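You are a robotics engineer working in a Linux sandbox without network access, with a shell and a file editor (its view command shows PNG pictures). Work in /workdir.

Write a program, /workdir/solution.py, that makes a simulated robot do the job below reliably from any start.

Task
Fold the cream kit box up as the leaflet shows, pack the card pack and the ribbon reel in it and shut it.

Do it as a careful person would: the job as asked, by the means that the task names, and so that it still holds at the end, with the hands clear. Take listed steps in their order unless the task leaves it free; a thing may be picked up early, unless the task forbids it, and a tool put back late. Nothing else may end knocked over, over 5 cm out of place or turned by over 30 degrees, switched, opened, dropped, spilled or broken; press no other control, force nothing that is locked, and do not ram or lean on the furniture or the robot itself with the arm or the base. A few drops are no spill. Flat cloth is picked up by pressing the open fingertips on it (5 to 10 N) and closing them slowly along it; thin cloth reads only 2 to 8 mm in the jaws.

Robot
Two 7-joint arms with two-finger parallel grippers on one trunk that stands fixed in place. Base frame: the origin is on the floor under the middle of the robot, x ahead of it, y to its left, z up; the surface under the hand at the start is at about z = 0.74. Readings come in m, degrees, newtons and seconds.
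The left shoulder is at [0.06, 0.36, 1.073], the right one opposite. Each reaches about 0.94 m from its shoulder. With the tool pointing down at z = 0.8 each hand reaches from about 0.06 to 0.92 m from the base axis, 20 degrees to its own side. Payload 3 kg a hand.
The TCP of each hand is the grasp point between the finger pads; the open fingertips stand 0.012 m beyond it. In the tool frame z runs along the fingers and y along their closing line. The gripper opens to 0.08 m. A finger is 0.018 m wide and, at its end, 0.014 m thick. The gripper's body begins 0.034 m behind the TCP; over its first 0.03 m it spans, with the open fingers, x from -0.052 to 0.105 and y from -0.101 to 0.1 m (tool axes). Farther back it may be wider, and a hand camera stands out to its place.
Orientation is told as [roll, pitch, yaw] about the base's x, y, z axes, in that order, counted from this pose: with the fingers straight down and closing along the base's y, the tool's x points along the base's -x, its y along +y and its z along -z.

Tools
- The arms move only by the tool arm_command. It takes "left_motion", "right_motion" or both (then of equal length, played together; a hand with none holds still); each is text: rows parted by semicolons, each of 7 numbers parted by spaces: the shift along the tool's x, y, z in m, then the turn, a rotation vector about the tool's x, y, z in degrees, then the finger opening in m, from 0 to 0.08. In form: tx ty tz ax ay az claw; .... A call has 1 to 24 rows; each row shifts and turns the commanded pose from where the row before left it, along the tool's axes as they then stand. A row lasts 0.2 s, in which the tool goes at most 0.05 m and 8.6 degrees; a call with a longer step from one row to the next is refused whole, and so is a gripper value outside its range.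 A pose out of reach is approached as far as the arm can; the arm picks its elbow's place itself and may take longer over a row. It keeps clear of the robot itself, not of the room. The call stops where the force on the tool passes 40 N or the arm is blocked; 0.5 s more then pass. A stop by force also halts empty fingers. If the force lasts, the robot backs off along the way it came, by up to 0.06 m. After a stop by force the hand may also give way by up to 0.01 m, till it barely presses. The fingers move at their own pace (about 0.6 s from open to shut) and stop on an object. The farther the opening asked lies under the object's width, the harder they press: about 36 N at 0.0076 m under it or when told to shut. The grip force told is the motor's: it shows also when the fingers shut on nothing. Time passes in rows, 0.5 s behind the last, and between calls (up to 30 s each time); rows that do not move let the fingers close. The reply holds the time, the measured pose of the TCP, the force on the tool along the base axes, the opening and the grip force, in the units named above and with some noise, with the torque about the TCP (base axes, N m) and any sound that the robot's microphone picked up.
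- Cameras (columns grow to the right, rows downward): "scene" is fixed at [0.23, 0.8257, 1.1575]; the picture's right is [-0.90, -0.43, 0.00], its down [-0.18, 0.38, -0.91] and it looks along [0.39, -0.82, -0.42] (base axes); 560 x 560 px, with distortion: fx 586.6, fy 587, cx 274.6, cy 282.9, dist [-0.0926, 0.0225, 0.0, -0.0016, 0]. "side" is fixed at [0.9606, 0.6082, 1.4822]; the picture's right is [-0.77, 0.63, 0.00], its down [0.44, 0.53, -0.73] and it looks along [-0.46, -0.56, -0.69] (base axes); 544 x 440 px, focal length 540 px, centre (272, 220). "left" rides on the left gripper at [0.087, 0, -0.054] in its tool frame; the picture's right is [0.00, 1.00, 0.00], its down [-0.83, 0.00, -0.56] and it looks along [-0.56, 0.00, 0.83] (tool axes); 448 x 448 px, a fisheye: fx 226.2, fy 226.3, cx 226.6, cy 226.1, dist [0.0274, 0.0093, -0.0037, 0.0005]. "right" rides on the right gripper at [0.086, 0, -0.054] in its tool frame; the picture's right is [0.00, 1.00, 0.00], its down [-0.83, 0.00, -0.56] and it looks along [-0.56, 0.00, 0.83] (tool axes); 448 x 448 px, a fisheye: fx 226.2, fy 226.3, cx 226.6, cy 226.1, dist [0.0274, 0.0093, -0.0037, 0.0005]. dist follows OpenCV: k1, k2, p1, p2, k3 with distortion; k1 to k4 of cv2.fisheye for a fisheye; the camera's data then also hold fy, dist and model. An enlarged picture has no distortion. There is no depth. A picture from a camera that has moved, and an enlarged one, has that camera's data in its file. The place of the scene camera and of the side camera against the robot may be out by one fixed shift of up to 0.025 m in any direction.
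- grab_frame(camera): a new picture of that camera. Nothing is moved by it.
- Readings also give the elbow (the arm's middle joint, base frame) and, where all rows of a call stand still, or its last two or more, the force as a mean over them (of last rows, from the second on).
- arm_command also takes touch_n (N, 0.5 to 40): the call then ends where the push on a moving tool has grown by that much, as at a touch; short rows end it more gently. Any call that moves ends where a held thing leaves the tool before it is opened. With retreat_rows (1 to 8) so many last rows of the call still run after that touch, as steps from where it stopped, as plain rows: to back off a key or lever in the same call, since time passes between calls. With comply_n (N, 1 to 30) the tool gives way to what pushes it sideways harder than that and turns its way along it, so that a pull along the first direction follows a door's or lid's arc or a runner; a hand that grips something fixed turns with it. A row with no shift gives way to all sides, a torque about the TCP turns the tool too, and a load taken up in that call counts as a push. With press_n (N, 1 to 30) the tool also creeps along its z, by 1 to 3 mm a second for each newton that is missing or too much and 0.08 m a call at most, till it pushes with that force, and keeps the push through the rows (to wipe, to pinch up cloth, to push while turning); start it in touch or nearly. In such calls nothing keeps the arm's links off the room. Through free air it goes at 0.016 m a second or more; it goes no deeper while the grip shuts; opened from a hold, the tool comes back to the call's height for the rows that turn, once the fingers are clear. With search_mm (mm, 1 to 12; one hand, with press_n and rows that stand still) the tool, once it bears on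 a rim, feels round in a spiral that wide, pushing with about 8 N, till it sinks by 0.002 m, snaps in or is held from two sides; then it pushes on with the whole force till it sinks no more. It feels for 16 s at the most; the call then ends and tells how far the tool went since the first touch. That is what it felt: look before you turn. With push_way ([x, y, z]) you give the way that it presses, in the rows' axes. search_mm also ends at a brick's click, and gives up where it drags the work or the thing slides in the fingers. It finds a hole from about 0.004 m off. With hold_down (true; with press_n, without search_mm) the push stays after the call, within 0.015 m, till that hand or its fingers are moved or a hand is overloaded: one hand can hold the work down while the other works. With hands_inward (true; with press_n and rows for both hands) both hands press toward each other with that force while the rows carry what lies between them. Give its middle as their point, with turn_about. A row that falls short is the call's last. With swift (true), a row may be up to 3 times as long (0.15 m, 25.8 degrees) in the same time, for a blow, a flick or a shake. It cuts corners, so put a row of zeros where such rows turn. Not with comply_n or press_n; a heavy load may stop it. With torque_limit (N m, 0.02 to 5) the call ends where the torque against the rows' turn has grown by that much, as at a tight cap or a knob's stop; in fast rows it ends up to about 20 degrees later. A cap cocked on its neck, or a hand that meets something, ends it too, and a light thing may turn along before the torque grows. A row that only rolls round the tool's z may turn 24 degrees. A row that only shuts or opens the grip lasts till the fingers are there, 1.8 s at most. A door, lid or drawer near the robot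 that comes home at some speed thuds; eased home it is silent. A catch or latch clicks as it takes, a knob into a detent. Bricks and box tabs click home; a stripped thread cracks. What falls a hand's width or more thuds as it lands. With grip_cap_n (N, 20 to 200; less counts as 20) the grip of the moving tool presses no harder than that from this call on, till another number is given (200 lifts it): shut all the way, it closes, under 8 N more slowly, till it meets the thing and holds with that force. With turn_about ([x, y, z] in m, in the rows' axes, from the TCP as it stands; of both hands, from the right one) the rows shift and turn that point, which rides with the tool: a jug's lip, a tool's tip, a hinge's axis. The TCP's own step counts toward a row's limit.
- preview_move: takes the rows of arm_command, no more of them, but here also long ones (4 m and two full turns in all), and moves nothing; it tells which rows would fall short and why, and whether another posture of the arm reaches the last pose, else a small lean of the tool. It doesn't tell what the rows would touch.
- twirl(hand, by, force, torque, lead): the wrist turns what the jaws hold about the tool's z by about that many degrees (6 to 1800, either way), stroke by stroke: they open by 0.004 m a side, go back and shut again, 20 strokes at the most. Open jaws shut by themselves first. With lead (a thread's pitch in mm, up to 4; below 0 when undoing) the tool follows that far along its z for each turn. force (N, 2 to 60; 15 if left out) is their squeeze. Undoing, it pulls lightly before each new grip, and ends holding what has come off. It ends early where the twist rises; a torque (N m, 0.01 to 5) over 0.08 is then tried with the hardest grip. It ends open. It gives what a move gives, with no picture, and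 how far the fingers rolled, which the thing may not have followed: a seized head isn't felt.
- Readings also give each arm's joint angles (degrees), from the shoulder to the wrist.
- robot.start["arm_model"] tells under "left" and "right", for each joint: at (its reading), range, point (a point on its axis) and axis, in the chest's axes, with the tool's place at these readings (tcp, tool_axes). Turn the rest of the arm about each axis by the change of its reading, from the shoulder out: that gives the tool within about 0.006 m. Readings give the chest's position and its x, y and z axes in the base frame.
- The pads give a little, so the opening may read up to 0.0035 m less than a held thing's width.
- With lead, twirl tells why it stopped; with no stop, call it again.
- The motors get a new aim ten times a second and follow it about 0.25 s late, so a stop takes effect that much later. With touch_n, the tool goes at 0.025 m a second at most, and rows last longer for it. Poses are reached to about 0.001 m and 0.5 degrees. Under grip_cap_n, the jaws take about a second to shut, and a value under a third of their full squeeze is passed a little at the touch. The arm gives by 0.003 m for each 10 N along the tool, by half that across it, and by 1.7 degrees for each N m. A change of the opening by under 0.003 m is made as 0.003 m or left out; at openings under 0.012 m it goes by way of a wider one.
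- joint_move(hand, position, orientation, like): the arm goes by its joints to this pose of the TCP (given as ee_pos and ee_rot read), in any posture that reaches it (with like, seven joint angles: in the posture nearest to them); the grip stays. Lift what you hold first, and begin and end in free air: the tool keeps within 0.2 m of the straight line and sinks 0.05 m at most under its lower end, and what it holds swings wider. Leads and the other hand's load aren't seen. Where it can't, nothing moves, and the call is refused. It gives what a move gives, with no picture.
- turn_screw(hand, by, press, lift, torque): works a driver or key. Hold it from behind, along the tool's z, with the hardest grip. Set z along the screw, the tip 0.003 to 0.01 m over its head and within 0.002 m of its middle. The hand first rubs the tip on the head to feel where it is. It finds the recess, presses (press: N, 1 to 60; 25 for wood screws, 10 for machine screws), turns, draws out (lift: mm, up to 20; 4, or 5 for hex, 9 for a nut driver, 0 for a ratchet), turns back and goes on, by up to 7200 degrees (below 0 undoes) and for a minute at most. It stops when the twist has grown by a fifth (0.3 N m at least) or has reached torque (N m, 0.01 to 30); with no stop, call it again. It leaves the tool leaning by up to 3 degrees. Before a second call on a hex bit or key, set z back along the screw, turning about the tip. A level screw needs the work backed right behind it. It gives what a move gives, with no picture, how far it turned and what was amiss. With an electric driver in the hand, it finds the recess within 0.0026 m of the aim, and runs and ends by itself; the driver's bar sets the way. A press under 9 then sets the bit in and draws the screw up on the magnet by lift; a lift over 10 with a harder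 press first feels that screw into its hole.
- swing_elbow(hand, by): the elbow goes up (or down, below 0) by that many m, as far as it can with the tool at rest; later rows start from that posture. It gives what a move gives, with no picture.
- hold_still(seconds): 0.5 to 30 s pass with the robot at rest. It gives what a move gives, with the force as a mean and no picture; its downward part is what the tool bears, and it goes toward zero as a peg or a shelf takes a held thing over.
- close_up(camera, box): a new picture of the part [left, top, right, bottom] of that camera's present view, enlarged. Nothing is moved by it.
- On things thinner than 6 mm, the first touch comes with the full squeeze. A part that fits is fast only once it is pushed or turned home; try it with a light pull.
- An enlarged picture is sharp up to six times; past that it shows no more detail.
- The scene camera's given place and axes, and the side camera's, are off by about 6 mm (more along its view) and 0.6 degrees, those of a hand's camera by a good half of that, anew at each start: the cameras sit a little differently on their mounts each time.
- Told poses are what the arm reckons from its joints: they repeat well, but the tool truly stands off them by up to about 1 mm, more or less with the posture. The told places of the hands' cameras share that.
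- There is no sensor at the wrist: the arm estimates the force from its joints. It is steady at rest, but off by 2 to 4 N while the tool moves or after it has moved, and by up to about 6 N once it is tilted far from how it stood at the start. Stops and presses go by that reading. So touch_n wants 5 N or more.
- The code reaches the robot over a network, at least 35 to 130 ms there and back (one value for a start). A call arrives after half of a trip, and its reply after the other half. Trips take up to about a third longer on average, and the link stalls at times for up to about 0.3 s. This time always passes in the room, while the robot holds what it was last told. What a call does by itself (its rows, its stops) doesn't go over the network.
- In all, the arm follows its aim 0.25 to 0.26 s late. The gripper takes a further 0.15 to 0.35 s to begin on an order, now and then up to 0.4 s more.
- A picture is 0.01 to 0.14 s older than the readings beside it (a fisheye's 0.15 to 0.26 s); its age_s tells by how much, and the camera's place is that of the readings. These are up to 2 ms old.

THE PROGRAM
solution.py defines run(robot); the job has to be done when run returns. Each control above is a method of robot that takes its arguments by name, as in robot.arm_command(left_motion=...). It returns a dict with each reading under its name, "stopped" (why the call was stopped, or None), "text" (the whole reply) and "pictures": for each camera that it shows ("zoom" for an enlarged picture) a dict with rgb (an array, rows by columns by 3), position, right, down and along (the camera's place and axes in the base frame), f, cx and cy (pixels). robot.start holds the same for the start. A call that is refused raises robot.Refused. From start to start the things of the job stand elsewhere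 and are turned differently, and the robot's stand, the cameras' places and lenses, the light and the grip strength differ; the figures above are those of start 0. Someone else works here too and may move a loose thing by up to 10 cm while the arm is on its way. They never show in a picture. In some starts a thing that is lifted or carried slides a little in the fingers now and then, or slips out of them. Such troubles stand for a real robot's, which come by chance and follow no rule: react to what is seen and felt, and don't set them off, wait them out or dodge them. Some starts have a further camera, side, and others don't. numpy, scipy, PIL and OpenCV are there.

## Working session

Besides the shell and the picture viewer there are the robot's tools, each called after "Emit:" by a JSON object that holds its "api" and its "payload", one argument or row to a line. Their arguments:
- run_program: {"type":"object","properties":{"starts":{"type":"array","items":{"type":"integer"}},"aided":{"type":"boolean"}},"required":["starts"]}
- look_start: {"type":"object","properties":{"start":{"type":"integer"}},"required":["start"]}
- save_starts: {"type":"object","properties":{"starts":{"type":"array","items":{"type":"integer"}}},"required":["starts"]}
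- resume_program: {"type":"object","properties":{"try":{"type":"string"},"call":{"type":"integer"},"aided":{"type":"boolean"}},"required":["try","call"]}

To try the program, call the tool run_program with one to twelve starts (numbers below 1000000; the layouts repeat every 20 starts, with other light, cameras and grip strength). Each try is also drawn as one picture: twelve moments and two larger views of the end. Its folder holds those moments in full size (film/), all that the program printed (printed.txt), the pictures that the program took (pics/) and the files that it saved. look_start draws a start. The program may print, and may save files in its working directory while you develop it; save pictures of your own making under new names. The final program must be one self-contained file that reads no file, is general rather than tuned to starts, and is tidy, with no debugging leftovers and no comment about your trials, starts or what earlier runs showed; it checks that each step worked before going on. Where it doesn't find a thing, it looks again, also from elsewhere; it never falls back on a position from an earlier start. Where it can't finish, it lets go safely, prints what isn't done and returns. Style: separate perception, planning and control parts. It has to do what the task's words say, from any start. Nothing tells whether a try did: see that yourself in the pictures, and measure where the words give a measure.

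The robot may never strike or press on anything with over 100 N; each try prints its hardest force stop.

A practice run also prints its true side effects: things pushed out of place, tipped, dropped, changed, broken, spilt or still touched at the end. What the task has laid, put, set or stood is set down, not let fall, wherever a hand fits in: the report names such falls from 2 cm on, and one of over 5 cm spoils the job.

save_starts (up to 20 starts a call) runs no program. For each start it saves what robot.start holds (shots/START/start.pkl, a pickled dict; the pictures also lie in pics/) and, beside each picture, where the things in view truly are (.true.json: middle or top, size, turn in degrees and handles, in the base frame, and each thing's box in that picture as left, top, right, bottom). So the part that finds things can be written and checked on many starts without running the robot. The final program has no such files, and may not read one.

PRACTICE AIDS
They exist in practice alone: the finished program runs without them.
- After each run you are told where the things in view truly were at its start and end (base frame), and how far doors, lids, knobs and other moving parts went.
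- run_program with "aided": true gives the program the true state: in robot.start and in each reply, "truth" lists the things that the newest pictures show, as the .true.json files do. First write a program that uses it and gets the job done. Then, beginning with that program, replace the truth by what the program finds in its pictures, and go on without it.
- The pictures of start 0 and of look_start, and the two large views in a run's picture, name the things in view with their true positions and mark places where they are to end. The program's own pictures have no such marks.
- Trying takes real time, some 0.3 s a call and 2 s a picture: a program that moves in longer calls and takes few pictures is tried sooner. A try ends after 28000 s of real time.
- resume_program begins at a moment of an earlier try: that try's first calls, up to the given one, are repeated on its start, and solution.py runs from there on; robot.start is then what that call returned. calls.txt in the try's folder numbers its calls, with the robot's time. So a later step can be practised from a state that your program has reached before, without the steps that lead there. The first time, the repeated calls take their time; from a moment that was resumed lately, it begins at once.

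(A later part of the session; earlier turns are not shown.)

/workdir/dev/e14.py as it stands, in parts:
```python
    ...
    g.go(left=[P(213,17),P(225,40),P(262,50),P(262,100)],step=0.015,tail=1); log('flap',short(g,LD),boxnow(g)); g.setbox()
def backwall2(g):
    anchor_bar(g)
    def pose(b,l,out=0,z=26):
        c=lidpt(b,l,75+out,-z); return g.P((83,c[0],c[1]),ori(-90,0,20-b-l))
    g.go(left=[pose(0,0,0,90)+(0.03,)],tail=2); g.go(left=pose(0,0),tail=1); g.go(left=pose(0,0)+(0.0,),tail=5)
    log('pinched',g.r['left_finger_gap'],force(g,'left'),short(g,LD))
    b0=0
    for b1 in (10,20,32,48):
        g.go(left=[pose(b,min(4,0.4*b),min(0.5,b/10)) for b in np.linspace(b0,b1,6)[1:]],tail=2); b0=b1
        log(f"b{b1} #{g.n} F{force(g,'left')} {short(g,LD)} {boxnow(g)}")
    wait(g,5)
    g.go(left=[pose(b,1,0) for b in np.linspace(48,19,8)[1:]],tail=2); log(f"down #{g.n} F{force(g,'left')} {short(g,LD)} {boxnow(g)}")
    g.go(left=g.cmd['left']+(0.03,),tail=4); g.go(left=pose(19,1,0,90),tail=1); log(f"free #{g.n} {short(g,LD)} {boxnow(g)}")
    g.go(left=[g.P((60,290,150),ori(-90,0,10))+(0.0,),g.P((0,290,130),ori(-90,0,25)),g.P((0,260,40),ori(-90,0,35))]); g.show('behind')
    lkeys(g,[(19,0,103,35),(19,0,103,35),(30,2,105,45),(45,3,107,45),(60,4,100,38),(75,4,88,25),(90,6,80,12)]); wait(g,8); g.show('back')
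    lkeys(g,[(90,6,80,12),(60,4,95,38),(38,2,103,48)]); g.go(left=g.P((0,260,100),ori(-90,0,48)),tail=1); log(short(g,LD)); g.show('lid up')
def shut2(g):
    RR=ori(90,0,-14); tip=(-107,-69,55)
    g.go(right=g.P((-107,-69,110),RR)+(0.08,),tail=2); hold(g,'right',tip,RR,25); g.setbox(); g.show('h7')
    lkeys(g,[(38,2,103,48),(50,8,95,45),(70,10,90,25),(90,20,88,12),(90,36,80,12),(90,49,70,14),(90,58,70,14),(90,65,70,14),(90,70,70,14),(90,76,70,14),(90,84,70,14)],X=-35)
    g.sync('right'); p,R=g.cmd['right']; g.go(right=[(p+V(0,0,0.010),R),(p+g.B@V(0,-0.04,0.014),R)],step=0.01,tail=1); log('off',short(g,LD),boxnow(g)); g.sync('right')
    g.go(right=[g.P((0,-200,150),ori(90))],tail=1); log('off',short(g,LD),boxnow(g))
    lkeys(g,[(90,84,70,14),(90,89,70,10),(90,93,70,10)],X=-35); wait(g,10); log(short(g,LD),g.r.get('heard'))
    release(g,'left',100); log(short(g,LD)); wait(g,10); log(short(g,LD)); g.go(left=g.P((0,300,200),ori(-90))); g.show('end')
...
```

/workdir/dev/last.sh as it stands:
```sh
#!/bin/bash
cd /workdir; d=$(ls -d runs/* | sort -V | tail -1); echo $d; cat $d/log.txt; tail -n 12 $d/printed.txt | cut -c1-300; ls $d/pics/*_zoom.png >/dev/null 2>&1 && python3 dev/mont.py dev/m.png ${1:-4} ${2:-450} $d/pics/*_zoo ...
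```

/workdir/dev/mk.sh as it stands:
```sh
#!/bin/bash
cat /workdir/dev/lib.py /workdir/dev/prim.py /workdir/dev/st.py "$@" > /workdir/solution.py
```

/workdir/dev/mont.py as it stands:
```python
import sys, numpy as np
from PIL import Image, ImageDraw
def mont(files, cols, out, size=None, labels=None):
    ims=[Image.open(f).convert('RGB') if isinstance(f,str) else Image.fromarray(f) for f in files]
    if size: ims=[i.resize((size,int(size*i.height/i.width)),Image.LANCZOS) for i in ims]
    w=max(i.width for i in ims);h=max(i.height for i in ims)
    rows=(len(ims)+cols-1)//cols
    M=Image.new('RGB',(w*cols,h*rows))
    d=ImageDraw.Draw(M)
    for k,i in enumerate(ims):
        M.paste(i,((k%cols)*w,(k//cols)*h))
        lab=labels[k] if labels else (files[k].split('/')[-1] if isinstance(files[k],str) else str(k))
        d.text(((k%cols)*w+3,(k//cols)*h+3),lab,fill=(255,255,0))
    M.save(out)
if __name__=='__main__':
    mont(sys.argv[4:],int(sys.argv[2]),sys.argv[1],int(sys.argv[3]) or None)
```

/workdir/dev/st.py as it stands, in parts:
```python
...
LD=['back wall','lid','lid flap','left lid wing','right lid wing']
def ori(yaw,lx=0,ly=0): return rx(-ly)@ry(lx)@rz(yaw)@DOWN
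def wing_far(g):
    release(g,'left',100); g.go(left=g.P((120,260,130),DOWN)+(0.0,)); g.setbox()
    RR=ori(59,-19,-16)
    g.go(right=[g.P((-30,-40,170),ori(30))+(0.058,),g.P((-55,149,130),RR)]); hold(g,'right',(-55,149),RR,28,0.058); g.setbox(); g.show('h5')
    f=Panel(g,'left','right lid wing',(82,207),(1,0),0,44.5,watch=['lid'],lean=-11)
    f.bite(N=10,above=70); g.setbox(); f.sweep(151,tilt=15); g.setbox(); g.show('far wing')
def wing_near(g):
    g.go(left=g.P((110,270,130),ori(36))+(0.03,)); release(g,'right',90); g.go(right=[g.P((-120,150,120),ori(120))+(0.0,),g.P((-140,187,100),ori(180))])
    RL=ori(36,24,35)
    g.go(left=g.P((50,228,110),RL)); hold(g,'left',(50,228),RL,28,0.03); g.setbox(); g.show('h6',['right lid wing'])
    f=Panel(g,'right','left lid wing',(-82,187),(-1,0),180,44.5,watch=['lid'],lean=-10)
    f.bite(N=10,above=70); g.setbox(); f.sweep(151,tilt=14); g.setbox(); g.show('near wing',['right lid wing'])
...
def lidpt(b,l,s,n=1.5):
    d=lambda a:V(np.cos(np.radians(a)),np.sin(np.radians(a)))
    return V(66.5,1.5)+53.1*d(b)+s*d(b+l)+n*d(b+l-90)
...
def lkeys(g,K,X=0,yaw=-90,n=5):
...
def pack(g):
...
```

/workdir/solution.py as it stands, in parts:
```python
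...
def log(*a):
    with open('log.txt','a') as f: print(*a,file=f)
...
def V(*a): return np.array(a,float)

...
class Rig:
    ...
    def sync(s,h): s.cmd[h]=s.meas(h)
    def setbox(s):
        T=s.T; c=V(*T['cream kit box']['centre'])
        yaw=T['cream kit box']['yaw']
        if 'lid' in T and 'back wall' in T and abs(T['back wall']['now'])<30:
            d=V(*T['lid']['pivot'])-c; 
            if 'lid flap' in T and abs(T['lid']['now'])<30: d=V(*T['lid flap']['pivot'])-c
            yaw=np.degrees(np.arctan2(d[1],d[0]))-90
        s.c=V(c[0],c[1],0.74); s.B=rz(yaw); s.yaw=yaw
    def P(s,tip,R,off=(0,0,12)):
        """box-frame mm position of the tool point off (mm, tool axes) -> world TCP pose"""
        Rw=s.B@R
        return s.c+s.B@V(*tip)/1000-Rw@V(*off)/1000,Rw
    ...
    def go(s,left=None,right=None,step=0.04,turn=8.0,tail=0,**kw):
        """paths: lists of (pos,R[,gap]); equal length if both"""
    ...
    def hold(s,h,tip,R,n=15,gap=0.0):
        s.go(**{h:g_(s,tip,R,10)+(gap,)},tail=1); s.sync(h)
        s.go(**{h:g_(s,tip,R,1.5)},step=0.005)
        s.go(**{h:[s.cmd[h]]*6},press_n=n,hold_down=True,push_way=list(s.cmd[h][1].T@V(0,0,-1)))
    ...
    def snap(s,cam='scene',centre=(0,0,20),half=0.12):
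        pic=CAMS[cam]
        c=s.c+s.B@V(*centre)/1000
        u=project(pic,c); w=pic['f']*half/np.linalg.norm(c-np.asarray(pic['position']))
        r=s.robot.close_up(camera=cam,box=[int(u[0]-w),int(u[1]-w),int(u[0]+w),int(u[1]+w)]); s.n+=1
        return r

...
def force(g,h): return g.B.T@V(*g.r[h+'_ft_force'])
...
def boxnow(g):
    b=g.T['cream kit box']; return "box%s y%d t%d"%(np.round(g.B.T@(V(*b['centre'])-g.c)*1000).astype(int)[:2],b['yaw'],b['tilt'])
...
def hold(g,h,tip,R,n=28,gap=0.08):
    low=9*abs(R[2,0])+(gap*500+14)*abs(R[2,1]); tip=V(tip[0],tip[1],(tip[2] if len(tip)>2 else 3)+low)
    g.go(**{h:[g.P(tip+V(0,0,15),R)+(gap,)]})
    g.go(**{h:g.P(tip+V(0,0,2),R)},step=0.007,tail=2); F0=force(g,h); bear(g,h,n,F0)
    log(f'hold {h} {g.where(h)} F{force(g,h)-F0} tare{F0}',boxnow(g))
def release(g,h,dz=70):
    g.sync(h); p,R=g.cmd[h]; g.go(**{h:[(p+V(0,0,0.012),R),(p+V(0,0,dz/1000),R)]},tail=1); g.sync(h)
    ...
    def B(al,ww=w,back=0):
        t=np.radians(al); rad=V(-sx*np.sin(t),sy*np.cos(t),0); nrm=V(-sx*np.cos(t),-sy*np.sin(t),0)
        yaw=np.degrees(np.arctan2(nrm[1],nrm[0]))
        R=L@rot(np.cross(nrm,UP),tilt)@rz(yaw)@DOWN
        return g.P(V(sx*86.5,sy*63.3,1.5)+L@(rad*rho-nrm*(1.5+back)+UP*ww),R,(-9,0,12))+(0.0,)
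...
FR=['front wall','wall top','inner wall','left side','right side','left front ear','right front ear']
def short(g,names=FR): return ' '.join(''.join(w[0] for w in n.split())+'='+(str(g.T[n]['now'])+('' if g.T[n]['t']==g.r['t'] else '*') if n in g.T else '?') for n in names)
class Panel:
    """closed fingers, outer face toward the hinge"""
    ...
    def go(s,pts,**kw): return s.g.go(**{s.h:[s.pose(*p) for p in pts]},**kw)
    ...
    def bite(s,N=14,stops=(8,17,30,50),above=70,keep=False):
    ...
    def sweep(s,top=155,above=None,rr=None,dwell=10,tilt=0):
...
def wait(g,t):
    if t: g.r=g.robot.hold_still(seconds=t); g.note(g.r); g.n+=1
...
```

```bash
cd /workdir; python3 - <<'E'
s=open('dev/e14.py').read()
i=s.index('def backwall2'); j=s.index('def shut2')
bw=s[i:j].replace("(75,4,88,25),(90,6,80,12)]); wait(g,8)","(75,4,95,28),(90,6,90,18)]); wait(g,8)").replace("lkeys(g,[(90,6,80,12),(60","lkeys(g,[(90,6,90,18),(60")
open('dev/st.py','a').write(bw+'''
def flap2(g,top=103):
    release(g,'left',100); g.go(left=[g.P((45,310,130),ori(-20)),g.P((45,310,110),ori(-90))+(0.0,)])
    RR=ori(90,-8,-9); g.go(right=g.P((-15,148,120),RR)+(0.04,)); hold(g,'right',(-15,148),RR,28,0.04); g.setbox(); g.show('h7',['right lid wing'])
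    f=Panel(g,'left','lid flap',(45,242.7),(0,1),-90,44.3,watch=['lid'],lean=8); f.bite(N=13,above=80); g.setbox(); f.sweep(top,tilt=0,dwell=4); g.setbox(); g.show('flap')
    release(g,'right',110); g.go(right=g.P((0,0,130),ori(90,0,-10)))
def dv(a): return V(np.cos(np.radians(a)),np.sin(np.radians(a)))
def flaptip(b,l,f): return lidpt(b,l,123.1,0)+44.3*dv(b+l+f)
def clamp_pose(g,l,lam,s,X,gap):
    c=lidpt(90,l,s); return g.P((X,c[0],c[1]),ori(0,0,lam),(0,-gap/2-(14 if lam<90-l else 0),12))+(gap/1000,)
def cc(l,gap=70,zr=46,Yr=68.3):
    from scipy.optimize import brentq
    def miss(lam):
        c=V(-np.cos(np.radians(lam)),np.sin(np.radians(lam))); n=dv(l)
        return min((V(Yr,zr)+w*c-V(66.5,54.6))@n-1.5 for w in (gap,gap+14))
    return brentq(miss,-20,70)
def cpose(g,l,X,gap=70,zr=46,Yr=68.3): return g.P((X,Yr,zr),ori(0,0,cc(l,gap,zr,Yr)),(0,gap/2,12))+(gap/1000,)
''')
E
cat > dev/e16.py <<'E'
def shut3(g,X=45):
    def show(tag): log(f"{tag:8s}#{g.n} FL{force(g,'left')} FR{force(g,'right')} {short(g,LD)} {boxnow(g)}",g.r.get('heard') or '')
    RR=ori(90,0,-20); tip=(-107,-67,55)
    g.go(right=g.P((-107,-67,110),RR)+(0.08,),left=g.P((X,260,130),ori(0,0,45))+(0.0,),tail=2); hold(g,'right',tip,RR,25); g.setbox(); g.show('h7')
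    def pose(b,l,s,lean):
        c=lidpt(b,l,s)
        if b+l+lean<90: c=lidpt(b,l,123.1)-(123.1-s)*V(np.sin(np.radians(lean)),np.cos(np.radians(lean)))
        return g.P((X,c[0],c[1]),ori(0,0,lean),(0,-14,12))+(0.0,)
    K=[V(*k) for k in [(38,2,108,48),(38,2,108,48),(50,8,105,45),(70,10,100,30),(90,20,95,20),(90,30,90,20),(90,42,85,25)]]
    for a,b in zip(K[:-1],K[1:]):
        g.go(left=[pose(*(a+(b-a)*u)) for u in np.linspace(0,1,6)[1:]],tail=2); show(str(b[:2]))
    g.sync('right'); p,R=g.cmd['right']; g.go(right=[(p+V(0,0,0.010),R),(p+g.B@V(0,-0.05,0.014),R)],step=0.01,tail=1); g.sync('right')
    g.go(right=g.P((-30,-140,80),ori(90,0,-11))+(0.03,),tail=1); show('off'); g.show('off')
    g.go(left=[clamp_pose(g,l,lam,s,X,0) for l,lam,s in zip(np.linspace(42,60,6),np.linspace(25,36,6),np.linspace(90,80,6))],tail=2); show('60')
    g.go(left=[clamp_pose(g,60,36,80,X,w) for w in (20,40,55,70)],tail=3); show('open'); g.setbox()
    g.go(left=[cpose(g,l,X,Yr=Y) for l,Y in ((62,70),(66,69),(72,68.3))],step=0.005,tail=2); show('clamp'); g.show('clamp')
    g.snap('scene',(0,0,60),0.14)
    def poke(Y,z): return g.P((-30,Y,z),ori(90,0,-11),(-9,0,12))+(0.03,)
    g.go(right=poke(-100,59),tail=1)
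    for Y,l in ((-85,72),(-77,69.5),(-69,67.5),(-61,66),(-54,65.5)):
        g.go(right=poke(Y,59),left=cpose(g,l,X),step=0.003,tail=2); show(f'Y{Y}')
    g.snap('scene',(0,0,60),0.14); g.show('poked')
    for l in (69,72,75):
        g.go(left=cpose(g,l,X),turn=1.5,tail=2); show(f'l{l}')
    g.go(right=[poke(-75,61),poke(-130,90)],step=0.02,tail=1); show('away')
    for l in (80,85,89,92):
        g.go(left=cpose(g,l,X),turn=1.5,tail=2); show(f'l{l}')
    wait(g,10); show('wait'); g.show('shut')
    g.go(left=[cpose(g,l,X,Yr=Y) for l,Y in ((88,70),(84,72),(78,74))],turn=1.5,tail=2); show('ease')
    release(g,'left',100); show('free'); wait(g,20); show('later')
def run(robot):
    g=Rig(robot); g.setbox(); g.n=144
    for n,c,y in (('card pack',(0.539,-0.259,0.756),-85),('ribbon reel',(0.669,-0.255,0.756),-88)): g.T.setdefault(n,dict(centre=c,yaw=y,t=0))
    wing_far(g); wing_near(g); flap2(g); backwall2(g); pack(g); shut3(g)
    g.snap('scene',(0,0,50),0.14); g.snap('side',(0,0,50),0.14)
E
dev/mk.sh dev/e16.py; python3 dev/dry.py 16 | tail -12; python3 - <<'E'
G={}; exec(open('/workdir/solution.py').read(),G)
for l in (60,65,72,80,90): print(l,G['cc'](l),[G['flaptip'](90,l,f) for f in (55,80,104)])
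E
```

```text
flap         t=137 hands(29, 'block', 'pilot') arms(11, 'w6', 'l7') lim(40, 'l', 4) err0 wall-0.42
anchor       t=147 hands(46, 'block', 'block') arms(32, 'w6', 'l7') lim(42, 'r', 6) err0 wall-0.48
behind       t=171 hands(55, 'block', 'block') arms(73, 'w6', 'l7') lim(30, 'l', 4) err0 wall-0.46
back         t=190 hands(46, 'f-1', 'block') arms(81, 'block', 'l7') lim(35, 'l', 4) err0 wall-0.46
lid up       t=195 hands(78, 'f-1', 'block') arms(137, 'block', 'l7') lim(35, 'l', 4) err0 wall-0.46
packed       t=212 hands(143, 'f-1', 'block') arms(217, 'block', 'l7') lim(34, 'r', 4) err0 wall-0.48
packed       t=227 hands(106, 'f-1', 'bar') arms(210, 'w6', 'bar') lim(52, 'r', 4) err0 wall-0.48
h7           t=236 hands(132, 'block', 'bar') arms(251, 'bar', 'l7') lim(27, 'r', 4) err0 wall-0.51
off          t=251 hands(53, 'bar', 'bar') arms(93, 'bar', 'l7') lim(24, 'r', 4) err0 wall-0.53
clamp        t=257 hands(50, 'bar', 'block') arms(89, 'bar', 'l7') lim(52, 'l', 4) err0 wall-0.51
poked        t=266 hands(28, 'bar', 'pilot') arms(58, 'bar', 'l7') lim(41, 'r', 4) err0 wall-0.50
shut         t=288 hands(15, 'bar', 'bar') arms(48, 'bar', 'l7') lim(38, 'r', 4) err0 wall-0.51
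60 36.60182752175425 [array([-80.3,  97.4]), array([-68.6,  82.2]), array([-52.3,  73.6])]
65 32.00221013737841 [array([-83.4,  84.5]), array([-70.5,  70.3]), array([-53.5,  63.1])]
72 25.48846027479143 [array([-86.,  66.]), array([-71.4,  53.5]), array([-53.7,  48.4])]
80 17.929470257548694 [array([-86.1,  44.7]), array([-69.9,  34.3]), array([-51.6,  31.8])]
90 8.295918681089148 [array([-82. ,  18.3]), array([-64.3,  11. ]), array([-45.9,  11.6])]
```

Emit:
{"api": "resume_program", "payload": {
  "try": "038_start16",
  "call": 144,
  "aided": true
}}

```text
start 16: the program ran to its end; ended at 622 s after 132 calls; force stops 1, the hardest at 44 N; side effects: kitbox lid is still touched; picture: runs/047_start16/film.png
truly, at the start (base frame, m): cream kit box middle [0.537, 0.017, 0.741], turned 4.0 degrees; card pack middle [0.539, -0.259, 0.756], turned -85.0 degrees; cream kit box inside top [0.536, 0.019, 0.743], turned 4.0 degrees; ribbon reel middle [0.669, -0.255, 0.756], turned -88.0 degrees; cream kit box right back ear middle [0.643, 0.117, 0.741], turned to 0.0 degrees (shut 90.0, open 0.0); cream kit box right lid wing middle [0.625, 0.208, 0.741], turned to 0.0 degrees (shut 90.0, open 0.0); cream kit box right side middle [0.649, 0.025, 0.741], turned to -0.0 degrees (shut 90.0, open 0.0); cream kit box back wall middle [0.53, 0.11, 0.741], turned to -0.0 degrees (shut 90.0, open 0.0); cream kit box lid middle [0.524, 0.198, 0.741], turned to -0.0 degrees (shut 90.0, open 0.0); leaflet middle [0.888, -0.013, 0.873], turned -93.0 degrees; cream kit box right front ear middle [0.656, -0.067, 0.741], turned to -0.0 degrees (shut 90.0, open 0.0); cream kit box lid flap middle [0.519, 0.281, 0.741], turned to 0.0 degrees (shut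 90.0, open 0.0); goods board middle [0.609, -0.257, 0.744], turned -88.0 degrees; cream kit box left back ear middle [0.417, 0.102, 0.741], turned to 0.0 degrees (shut 90.0, open 0.0); cream kit box front wall middle [0.543, -0.076, 0.741], turned to -0.0 degrees (shut 90.0, open 0.0); cream kit box left lid wing middle [0.423, 0.194, 0.741], turned to 0.0 degrees (shut 90.0, open 0.0)
truly, at the end (base frame, m): cream kit box middle [0.529, -0.072, 0.741], turned -17.0 degrees; card pack middle [0.554, -0.074, 0.751], turned -17.0 degrees; ribbon reel middle [0.495, -0.056, 0.751], turned -107.0 degrees; cream kit box wall top middle [0.511, -0.133, 0.795], turned to 78.7 degrees (shut 90.0, open 0.0); cream kit box inner wall middle [0.512, -0.129, 0.77], turned to 100.4 degrees (shut 90.0, open 0.0); cream kit box front wall middle [0.51, -0.136, 0.768], turned to 89.6 degrees (shut 90.0, open 0.0); cream kit box lid middle [0.546, -0.018, 0.852], turned to 30.7 degrees (shut 90.0, open 0.0); cream kit box right back ear middle [0.603, -0.028, 0.769], turned to 88.7 degrees (shut 90.0, open 0.0); cream kit box back wall middle [0.55, -0.004, 0.768], turned to 78.7 degrees (shut 90.0, open 0.0); cream kit box right lid wing middle [0.619, -0.061, 0.848], turned to 89.4 degrees (shut 90.0, open 0.0); cream kit box lid flap middle [0.534, -0.058, 0.914], turned to 58.5 degrees (shut 90.0, open 0.0); cream kit box right side middle [0.613, -0.098, 0.768], turned to 88.8 degrees (shut 90.0, open 0.0); cream kit box left back ear middle [0.493, 0.006, 0.769], turned to 88.7 degrees (shut 90.0, open 0.0); cream kit box left side middle [0.446, -0.047, 0.768], turned to 88.7 degrees (shut 90.0, open 0.0); cream kit box left lid wing middle [0.461, -0.013, 0.848], turned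 to 87.8 degrees (shut 90.0, open 0.0); goods board middle [0.609, -0.257, 0.744], turned -88.0 degrees
truly, parts that move: cream kit box right back ear turns from 90 (shut) to 0 (open) degrees: 0 at the start, 0 to 90 on the way, 88.7 at the end; cream kit box right lid wing turns from 90 (shut) to 0 (open) degrees: 0 at the start, 0 to 150.2 on the way, 89.4 at the end; cream kit box right side turns from 90 (shut) to 0 (open) degrees: -0 at the start, -0 to 88.8 on the way, 88.8 at the end; cream kit box back wall turns from 90 (shut) to 0 (open) degrees: -0 at the start, -3.2 to 90.5 on the way, 78.7 at the end; cream kit box lid turns from 90 (shut) to 0 (open) degrees: -0 at the start, -0.5 to 49.1 on the way, 30.7 at the end; cream kit box right front ear turns from 90 (shut) to 0 (open) degrees: -0 at the start, -0 to -0 on the way, -0 at the end; cream kit box lid flap turns from 90 (shut) to 0 (open) degrees: 0 at the start, 0 to 101.4 on the way, 58.5 at the end; cream kit box left back ear turns from 90 (shut) to 0 (open) degrees: 0 at the start, 0 to 90 on the way, 88.7 at the end
```

```bash
cd /workdir; dev/last.sh 3 500 | tail -45 | cut -c1-190
```

```text
anchor     #217 t=500 R [ 0.6  3.7 18.8] e[0. 0. 0.] F[ 2.2  2.5 24.7] box[0 0 1] y6 t0
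pinched 0.0026 [-2.   1.2 -0.7] bw=0.0 l=-0.0 lf=57.7 llw=87.9* rlw=89.5
b10 #221 F[-2.6  0.4 -3.9] bw=10.4 l=3.3 lf=57.7 llw=87.9* rlw=89.4 box[0 0] y6 t0
b20 #222 F[-2.6  0.6 -3.7] bw=20.5 l=3.4 lf=57.7 llw=87.9* rlw=89.1 box[0 0] y6 t0
b32 #223 F[-2.1 -0.4 -4.3] bw=32.5 l=2.7 lf=57.7 llw=87.9* rlw=89.4 box[0 0] y6 t0
b48 #224 F[-1.2  1.2 -4.4] bw=50.0 l=1.5 lf=57.7 llw=87.9* rlw=89.3 box[0 0] y6 t0
down #226 F[-1.5 -0.6 -0.8] bw=20.7 l=-0.5 lf=57.7 llw=87.9* rlw=89.9 box[0 0] y6 t0
free #228 bw=20.0 l=0.1 lf=57.7 llw=87.9* rlw=89.5 box[0 0] y6 t0
behind     #229 t=526 L [ -0.  258.6  38.9] e[-0.  -1.4 -1.1] F[ 1.4  2.4 -0.1] box[0 0 1] y6 t0
[ 19   0 103]#230 F[-1.9  4.2  0.9] bw=18.8 l=0.1 lf=73.3 llw=87.9 rlw=89.5* box[0 0] y6 t0
[ 30   2 105]#231 F[ 0.6  1.3 -1.3] bw=30.0 l=1.9 lf=58.0 llw=87.9 rlw=89.5* box[0 0] y6 t0
[ 45   3 107]#232 F[-0.9  1.9 -2.1] bw=43.2 l=5.4 lf=57.9 llw=87.9 rlw=89.5* box[0 0] y6 t0
[ 60   4 100]#233 F[-0.7  1.6 -1. ] bw=57.3 l=7.9 lf=57.9 llw=87.9 rlw=89.5* box[0 0] y6 t0
[75  4 95] #234 F[-0.5  2.4 -2. ] bw=72.5 l=7.9 lf=57.9 llw=87.9* rlw=89.4 box[0 0] y6 t0
[90  6 90] #235 F[-0.3  2.5 -1.3] bw=88.8 l=7.8 lf=57.9 llw=87.9* rlw=89.4 box[0 0] y6 t0
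back       #236 t=547 L [  0.3  66.7 141.3] e[ 0.2 -0.4 -0.2] F[-0.3  2.5 -1.5] box[0 0 1] y6 t0
[60  4 95] #237 F[ 0.6  1.9 -0.6] bw=60.7 l=2.9 lf=57.8 llw=87.9 rlw=89.4* box[0 0] y6 t0
[ 38   2 103]#238 F[-1.7  2.2 -2.4] bw=43.9 l=0.7 lf=57.8 llw=87.9 rlw=89.4* box[0 0] y6 t0
bw=43.9 l=0.7 lf=57.8 llw=87.9 rlw=89.4*
lid up     #239 t=552 L [  0.4 258.4  98.8] e[ 0.5 -1.6 -1.2] F[-0.9  1.4 -0.9] box[0 0 1] y6 t0
card pack 0.0533 [ 0.8 -1.3 -1.7]
   stopped stopped in row 1 (right hand): the force on the tool changed by as muc
down [24.4  3.8  8.9] [2.  1.8 1.5]
[24.6  4.5 11. ] box[0 0] y6 t0
packed     #249 t=572 R [ 24.4   3.7 108.6] e[0. 0. 0.] F[-1.3  0.1  0.4] box[0 0 1] y6 t0
ribbon reel 0.0504 [ 0.7 -0.6 -0.4]
   stopped stopped in row 1 (right hand): the force on the tool changed by as muc
down [-35.9   3.2  10.4] [0.8 1.4 0.1]
[-36.9   2.9  11. ] box[0 0] y6 t0
packed     #258 t=589 R [-35.7   3.1 110.7] e[0. 0. 0.] F[-1.2 -0.7 -0.4] box[0 0 1] y6 t0
   pre [-1.3  0.8  6.1]
hold right [-107.5  -68.    53.2] F[-4.4 -1.6 23.7] tare[ 1.6  0.4 -0.3] box[0 0] y6 t0
h7         #263 t=599 R [-107.5  -68.    53.2] e[0. 0. 0.] F[-2.8 -1.1 23.4] box[0 0 2] y6 t0
[38.  2.]#264 FL[-0.2  1.9 -1.3] FR[-2.   0.1 25.1] bw=43.1 l=0.4 lf=57.8 llw=87.9 rlw=89.4 box[0 0] y6 t0 
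[50.  8.]#265 FL[-0.2  2.7 -1.6] FR[-3.5 -1.7 27. ] bw=54.1 l=0.7 lf=57.8 llw=87.9 rlw=89.4 box[0 0] y6 t0 
[70. 10.]#266 FL[-0.6  2.2 -1. ] FR[-2.5 -3.2 23.7] bw=73.9 l=3.4 lf=57.8 llw=87.9 rlw=89.4 box[0 0] y6 t0 
[90. 20.]#267 FL[-0.2  1.9  0.6] FR[ 1.1 -1.6 25.1] bw=90.5 l=18.2 lf=57.8 llw=87.9 rlw=89.4 box[1 0] y6 t1 
[90. 30.]#268 FL[0.3 1.6 1.2] FR[ 1.9 -1.1 24. ] bw=90.5 l=29.1 lf=57.8 llw=87.9 rlw=89.4 box[1 0] y6 t0 
[90. 42.]#269 FL[-0.7  2.2  1. ] FR[ 1.3  1.3 24.2] bw=90.5 l=41.5 lf=57.8 llw=87.9 rlw=89.4 box[1 0] y6 t0 
off     #271 FL[0.4 1.9 0.7] FR[-0.8 -0.   0.1] bw=90.5 l=41.1 lf=57.8 llw=87.8 rlw=89.4 box[ 1 -1] y5 t0 
off        #271 t=615 R [ -29.8 -139.3   79.8] e[ 0.2  0.7 -0.2] F[-0.8 -0.   0.1] box[ 1 -1  1] y5 t0
60      #272 FL[0.1 3.  1.7] FR[-1.   0.4  1. ] bw=90.5 l=49.1 lf=57.8 llw=87.8 rlw=89.4 box[ -1 -22] y2 t0 
open    #273 FL[-0.7  2.1  0.7] FR[-1.   0.2  0.2] bw=86.1 l=35.5 lf=57.8 llw=87.8 rlw=89.4 box[ -5 -48] y-4 t0 
ABORT stopped in row 12 (left hand): the force on the tool passed its limit at 44 N (the readings are from after the stop); the commanded pose is now the measured one [5.3, 35.4, 25.4, 115.4
abort      #274 t=622 L [52.1 44.3 77.2] e[ 7.1  8.5 15.7] F[0.4 2.7 0.9] R [  -7.3 -100.6   78.2] e[ 1.3 -5.6 -1.9] F[ 0.5 -1.8 -2. ] box[ -4 -46   1] y-17 t0
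```

View /workdir/dev/m.png

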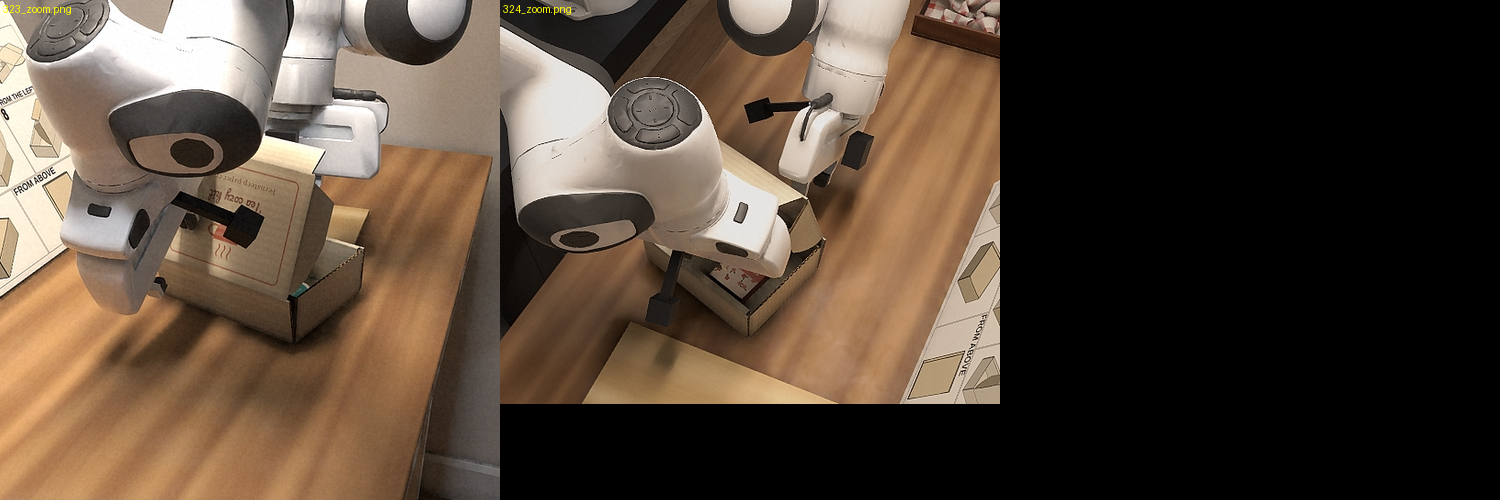

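```bash
cd /workdir; cat > dev/e17.py <<'E'
def flappt(b,l,f,c,n=1.5): return lidpt(b,l,123.1,0)+c*dv(b+l+f)+n*dv(b+l+f-90)
def shut4(g,X=-35,c=26):
    def show(tag): log(f"{tag:10s}#{g.n} FL{force(g,'left')} FR{force(g,'right')} {short(g,LD)} {boxnow(g)}",g.r.get('heard') or '')
    RR=ori(90,0,-20); tip=(-107,-67,55)
    g.go(right=g.P((-107,-67,110),RR)+(0.08,),left=g.P((X,260,110),ori(-90,0,45))+(0.0,),tail=2); hold(g,'right',tip,RR,25); g.setbox(); g.show('h7')
    lkeys(g,[(38,2,103,48),(38,2,103,48),(50,8,100,45),(70,10,95,30),(90,20,90,22),(90,30,88,22),(90,42,85,25)],X=X); wait(g,4)
    lkeys(g,[(90,42,85,25),(90,39,85,27)],X=X)
    g.sync('right'); p,R=g.cmd['right']; g.go(right=[(p+V(0,0,0.010),R),(p+g.B@V(0,-0.05,0.014),R)],step=0.01,tail=1); g.sync('right')
    RP=ori(90,0,-14)
    def poke(l,f,n=1.5): return g.P((20,*flappt(90,l,f,c,n)),RP,(-9,0,12))+(0.03,)
    g.go(right=[g.P((20,-120,165),RP)+(0.03,),poke(39,58,18)],tail=1); show('over'); g.setbox(); g.show('over')
    g.go(right=[poke(39,58),poke(45,58)],step=0.006,tail=2); show('on')
    RL=ori(-90,0,30)
    back=lambda Y,z:g.P((0,Y,z),RL,(-9,0,12))+(0.08,)
    g.go(left=[back(70,110),back(85,42)],tail=2); show('left off'); g.setbox()
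    g.go(left=back(68,42),step=0.005,tail=2); show('stop'); g.show('stop')
    K=[V(*k) for k in ((45,58),(50,66),(54,78),(58,92),(61,108),(66,108),(72,106),(77,103))]
    for a,b in zip(K[:-1],K[1:]):
        g.go(right=[poke(*(a+(b-a)*u)) for u in np.linspace(0,1,5)[1:]],tail=2); show(str(b))
    g.show('in'); g.snap('scene',(0,0,60),0.14)
    g.go(right=[poke(77,103,14)],step=0.004,tail=2); show('off'); wait(g,5); show('off')
    top=lambda z:g.P((0,-30,z),ori(90,0,-5))+(0.06,)
    g.go(right=[poke(60,103,30),top(110)],tail=1); show('above')
    for z in (70,62,57,54):
        g.go(right=top(z),step=0.006,tail=2); show(f'z{z}')
    wait(g,10); show('wait'); g.show('shut')
    release(g,'right',80); show('free'); g.go(left=[back(90,42),back(120,120)],step=0.02,tail=1); show('free'); wait(g,20); show('later')
    g.go(left=g.P((0,300,200),ori(-90)),right=g.P((0,-200,200),ori(90))); wait(g,20); show('later')
def run(robot):
    g=Rig(robot); g.setbox(); g.n=258
    shut4(g)
    g.snap('scene',(0,0,50),0.14); g.snap('side',(0,0,50),0.14)
E
dev/mk.sh dev/e17.py; python3 dev/dry.py 16 | tail -12; sed -n '256,260p' runs/047_start16/calls.txt
```

```text
h7           t=9 hands(999,) arms(272, 'w6', 'bar') lim(18, 'r', 4) err0 wall-0.48
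over         t=30 hands(28, 'block', 'block') arms(10, 'w6', 'w6') lim(28, 'r', 4) err0 wall-0.42
stop         t=36 hands(19, 'block', 'block') arms(3, 'w6', 'w6') lim(39, 'l', 4) err0 wall-0.42
in           t=48 hands(79, 'block', 'block') arms(48, 'w6', 'w6') lim(52, 'r', 4) err0 wall-0.42
shut         t=72 hands(41, 'block', 'block') arms(25, 'w6', 'w6') lim(51, 'r', 4) err0 wall-0.42
256 585.6 s arm_command
257 587.6 s arm_command
258 589.1 s arm_command
259 593.2 s arm_command
260 594.1 s arm_command
```

Emit:
{"api": "resume_program", "payload": {
  "try": "047_start16",
  "call": 258,
  "aided": true
}}

```text
start 16: the program ran to its end; ended at 712 s after 41 calls; force stops 0; side effects: none; picture: runs/048_start16/film.png
truly, at the start (base frame, m): cream kit box middle [0.537, 0.017, 0.741], turned 4.0 degrees; card pack middle [0.539, -0.259, 0.756], turned -85.0 degrees; cream kit box inside top [0.536, 0.019, 0.743], turned 4.0 degrees; ribbon reel middle [0.669, -0.255, 0.756], turned -88.0 degrees; cream kit box right back ear middle [0.643, 0.117, 0.741], turned to 0.0 degrees (shut 90.0, open 0.0); cream kit box right lid wing middle [0.625, 0.208, 0.741], turned to 0.0 degrees (shut 90.0, open 0.0); cream kit box right side middle [0.649, 0.025, 0.741], turned to -0.0 degrees (shut 90.0, open 0.0); cream kit box back wall middle [0.53, 0.11, 0.741], turned to -0.0 degrees (shut 90.0, open 0.0); cream kit box lid middle [0.524, 0.198, 0.741], turned to -0.0 degrees (shut 90.0, open 0.0); leaflet middle [0.888, -0.013, 0.873], turned -93.0 degrees; cream kit box right front ear middle [0.656, -0.067, 0.741], turned to -0.0 degrees (shut 90.0, open 0.0); cream kit box lid flap middle [0.519, 0.281, 0.741], turned to 0.0 degrees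 (shut 90.0, open 0.0); goods board middle [0.609, -0.257, 0.744], turned -88.0 degrees; cream kit box left back ear middle [0.417, 0.102, 0.741], turned to 0.0 degrees (shut 90.0, open 0.0); cream kit box front wall middle [0.543, -0.076, 0.741], turned to -0.0 degrees (shut 90.0, open 0.0); cream kit box left lid wing middle [0.423, 0.194, 0.741], turned to 0.0 degrees (shut 90.0, open 0.0)
truly, at the end (base frame, m): cream kit box middle [0.543, -0.017, 0.741], turned 7.0 degrees; card pack middle [0.567, -0.01, 0.751], turned 7.0 degrees; cream kit box inside top [0.543, -0.016, 0.743], turned 7.0 degrees; ribbon reel middle [0.505, -0.02, 0.751], turned -83.0 degrees; cream kit box wall top middle [0.551, -0.08, 0.795], turned to 78.6 degrees (shut 90.0, open 0.0); cream kit box front wall middle [0.551, -0.084, 0.768], turned to 89.6 degrees (shut 90.0, open 0.0); cream kit box inner wall middle [0.55, -0.077, 0.77], turned to 100.5 degrees (shut 90.0, open 0.0); cream kit box lid flap middle [0.527, 0.105, 0.915], turned to 58.3 degrees (shut 90.0, open 0.0); cream kit box left front ear middle [0.494, -0.088, 0.769], turned to 89.6 degrees (shut 90.0, open 0.0); cream kit box right front ear middle [0.608, -0.073, 0.769], turned to 89.6 degrees (shut 90.0, open 0.0); goods board middle [0.609, -0.257, 0.744], turned -88.0 degrees; cream kit box lid middle [0.527, 0.102, 0.84], turned to 24.8 degrees (shut 90.0, open 0.0); cream kit box left side middle [0.456, -0.029, 0.768], turned to 88.7 degrees (shut 90.0, open 0.0); cream kit box right side middle [0.629, -0.006, 0.768], turned to 88.7 degrees (shut 90.0, open 0.0); cream kit box right lid wing middle [0.611, 0.094, 0.849], turned to 89.4 degrees (shut 90.0, open 0.0); cream kit box left lid wing middle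 [0.448, 0.073, 0.849], turned to 87.8 degrees (shut 90.0, open 0.0)
truly, parts that move: cream kit box right back ear turns from 90 (shut) to 0 (open) degrees: 0 at the start, 0 to 90.1 on the way, 85.9 at the end; cream kit box right lid wing turns from 90 (shut) to 0 (open) degrees: 0 at the start, 0 to 150.2 on the way, 89.4 at the end; cream kit box right side turns from 90 (shut) to 0 (open) degrees: -0 at the start, -0 to 88.8 on the way, 88.7 at the end; cream kit box back wall turns from 90 (shut) to 0 (open) degrees: -0 at the start, -1.2 to 90.5 on the way, 48.2 at the end; cream kit box lid turns from 90 (shut) to 0 (open) degrees: -0 at the start, -0.5 to 50.2 on the way, 24.8 at the end; cream kit box right front ear turns from 90 (shut) to 0 (open) degrees: -0 at the start, -0 to 89.6 on the way, 89.6 at the end; cream kit box lid flap turns from 90 (shut) to 0 (open) degrees: 0 at the start, 0 to 101.4 on the way, 58.3 at the end; cream kit box left back ear turns from 90 (shut) to 0 (open) degrees: 0 at the start, 0 to 90.1 on the way, 85.9 at the end
```

```bash
cd /workdir; dev/last.sh 3 500 | cut -c1-190
```

```text
runs/048_start16
   pre [ 0.7 -2.   7. ]
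hold right [-108.3  -67.8   53.3] F[-3.4 -1.  23.8] tare[-1.3  1.3  0.6] box[0 0] y6 t0
h7         #263 t=599 R [-108.3  -67.8   53.3] e[0. 0. 0.] F[-4.7  0.3 24.4] box[0 0 2] y6 t0
[ 38   2 103]#264 F[-1.8  3.1 -1.3] bw=42.9 l=0.4 lf=57.8 llw=87.9 rlw=89.4 box[0 0] y6 t0
[ 50   8 100]#265 F[-0.1  2.5 -1.5] bw=54.1 l=0.6 lf=57.8 llw=87.9 rlw=89.4 box[0 0] y6 t0
[70 10 95] #266 F[ 0.5  2.1 -0.3] bw=73.1 l=3.1 lf=57.8 llw=87.9 rlw=89.4 box[1 0] y6 t1
[90 20 90] #267 F[-0.1  3.3 -0.1] bw=90.5 l=15.8 lf=57.8 llw=87.9 rlw=89.4 box[1 0] y6 t3
[90 30 88] #268 F[ 0.1  2.3 -0.3] bw=90.5 l=27.3 lf=57.8 llw=87.9 rlw=89.4 box[1 0] y6 t2
[90 42 85] #269 F[-1.8  3.2  0.8] bw=90.5 l=40.3 lf=57.8 llw=87.9 rlw=89.4 box[1 0] y6 t1
[90 39 85] #271 F[-0.1  1.3  0.1] bw=90.5 l=37.1 lf=57.8 llw=87.8 rlw=89.4 box[1 0] y6 t1
over      #273 FL[-1.7  1.9 -0.7] FR[ 1.6 -1.2 -1.3] bw=90.3 l=33.5 lf=57.8 llw=87.8 rlw=89.4 box[ 0 -7] y7 t0 
over       #273 t=622 R [ 18.9 -40.8 163.2] e[-0.2  0.2  0.4] F[ 1.6 -1.2 -1.3] box[0 0 1] y7 t0
on        #274 FL[-1.6  0.8 -0.7] FR[-1.7  0.5  1.3] bw=90.5 l=39.2 lf=70.4 llw=87.8 rlw=89.4 box[1 0] y7 t0 
left off  #275 FL[-0.5  1.4 -0.6] FR[-0.8 -0.1  0.1] bw=90.3 l=38.0 lf=72.8 llw=87.8 rlw=89.4 box[1 1] y7 t0 
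stop      #276 FL[ 0.4  2.3 -0.5] FR[-0.7 -0.2  0.3] bw=90.2 l=37.9 lf=73.0 llw=87.8 rlw=89.4 box[0 0] y7 t0 
stop       #276 t=628 L [ 0.6 75.9 37.6] e[0.6 0.  0.1] F[ 0.4  2.3 -0.5] box[0 0 1] y7 t0
[50. 66.] #277 FL[ 0.4  2.9 -0.2] FR[-0.8 -1.4  1.2] bw=90.4 l=42.2 lf=79.7 llw=87.8 rlw=89.4 box[0 0] y7 t0 
[54. 78.] #278 FL[ 0.2  3.1 -0.3] FR[-0.3 -1.3  0.3] bw=90.4 l=46.1 lf=86.7 llw=87.8 rlw=89.4 box[0 1] y7 t0 
[58. 92.] #279 FL[ 0.1  3.9 -0.2] FR[-0.2 -2.1 -0.6] bw=90.3 l=50.2 lf=94.3 llw=87.8 rlw=89.4 box[0 1] y7 t0 
[ 61. 108.]#280 FL[-1.2  2.9  0.1] FR[-0.3 -0.2 -1.2] bw=64.5 l=26.2 lf=94.3* llw=87.8 rlw=89.4 box[  0 -29] y7 t0 
[ 66. 108.]#281 FL[-1.1  3.   0.1] FR[-1.1  0.1  0.5] bw=64.2 l=26.4 lf=94.3* llw=87.8 rlw=89.4 box[  0 -30] y7 t0 
[ 72. 106.]#282 FL[-1.4  3.1  0.4] FR[-0.2  1.  -0.2] bw=63.8 l=26.8 lf=94.3* llw=87.8 rlw=89.4 box[  0 -30] y7 t0 
[ 77. 103.]#283 FL[-1.2  3.   0.3] FR[ 1.5  0.7 -1.3] bw=63.6 l=26.9 lf=94.3* llw=87.8 rlw=89.4 box[  0 -31] y7 t0 
in         #283 t=640 R [ 20.6 -64.   55.2] e[ 0.6 -0.3  1. ] F[ 1.5  0.7 -1.3] box[  0 -31   1] y7 t0
off       #285 FL[-1.4  2.9  0.2] FR[-1.3 -0.1  0.5] bw=63.4 l=27.0 lf=94.3* llw=87.8 rlw=89.4 box[  0 -31] y7 t0 
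off       #286 FL[-1.2  2.9  0.2] FR[-1.3 -0.1  0.5] bw=63.4 l=27.0 lf=94.3* llw=87.8 rlw=89.4 box[  0 -31] y7 t0 
above     #287 FL[ 0.1  1.5 -2. ] FR[-0.5 -0.6 -0.8] bw=62.5 l=27.2 lf=58.4 llw=87.8 rlw=89.4 box[  0 -32] y7 t0 
z70       #288 FL[ 0.1  1.1 -2.1] FR[-1.4 -0.5 -1.1] bw=62.4 l=27.3 lf=58.4* llw=87.8 rlw=89.4* box[  0 -33] y7 t0 
z62       #289 FL[-0.1  1.1 -2.1] FR[ 0.4 -0.9 -0.9] bw=62.4 l=27.3 lf=58.4* llw=87.8* rlw=89.4 box[  0 -33] y7 t0 
z57       #290 FL[ 0.1  1.1 -2.2] FR[-1.8  0.4  0.5] bw=62.3 l=27.3 lf=58.4* llw=87.8* rlw=89.4 box[  0 -33] y7 t0 
z54       #291 FL[ 0.1  1.1 -2.1] FR[0.1 0.1 1.3] bw=62.3 l=27.3 lf=58.4* llw=87.8* rlw=89.4 box[  0 -33] y7 t0 
wait      #292 FL[ 0.   1.1 -2. ] FR[0.1 0.1 1.3] bw=62.3 l=27.3 lf=58.4* llw=87.8* rlw=89.4 box[  0 -33] y7 t0 
shut       #292 t=665 R [  0.  -30.   55.1] e[ 0.  -0.1  1.1] F[0.1 0.1 1.3] box[  0 -33   1] y7 t0
free      #293 FL[-1.   2.7 -0.6] FR[-0.3 -0.9 -0.4] bw=61.9 l=27.3 lf=58.3 llw=87.8 rlw=89.4 box[  0 -33] y7 t0 
free      #294 FL[-0.5  0.2 -0.7] FR[-0.7  0.2 -1.7] bw=48.2 l=24.8 lf=58.3 llw=87.8 rlw=89.4 box[  0 -33] y7 t0 
later     #295 FL[-0.7  0.3 -0.7] FR[-0.7  0.3 -1.6] bw=48.2 l=24.8 lf=58.3 llw=87.8 rlw=89.4 box[  0 -33] y7 t0 
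later     #297 FL[-1.   0.6 -1.4] FR[-0.7  0.3 -0.1] bw=48.2* l=24.8 lf=58.3 llw=87.8 rlw=89.4 box[  0 -33] y7 t0 
```

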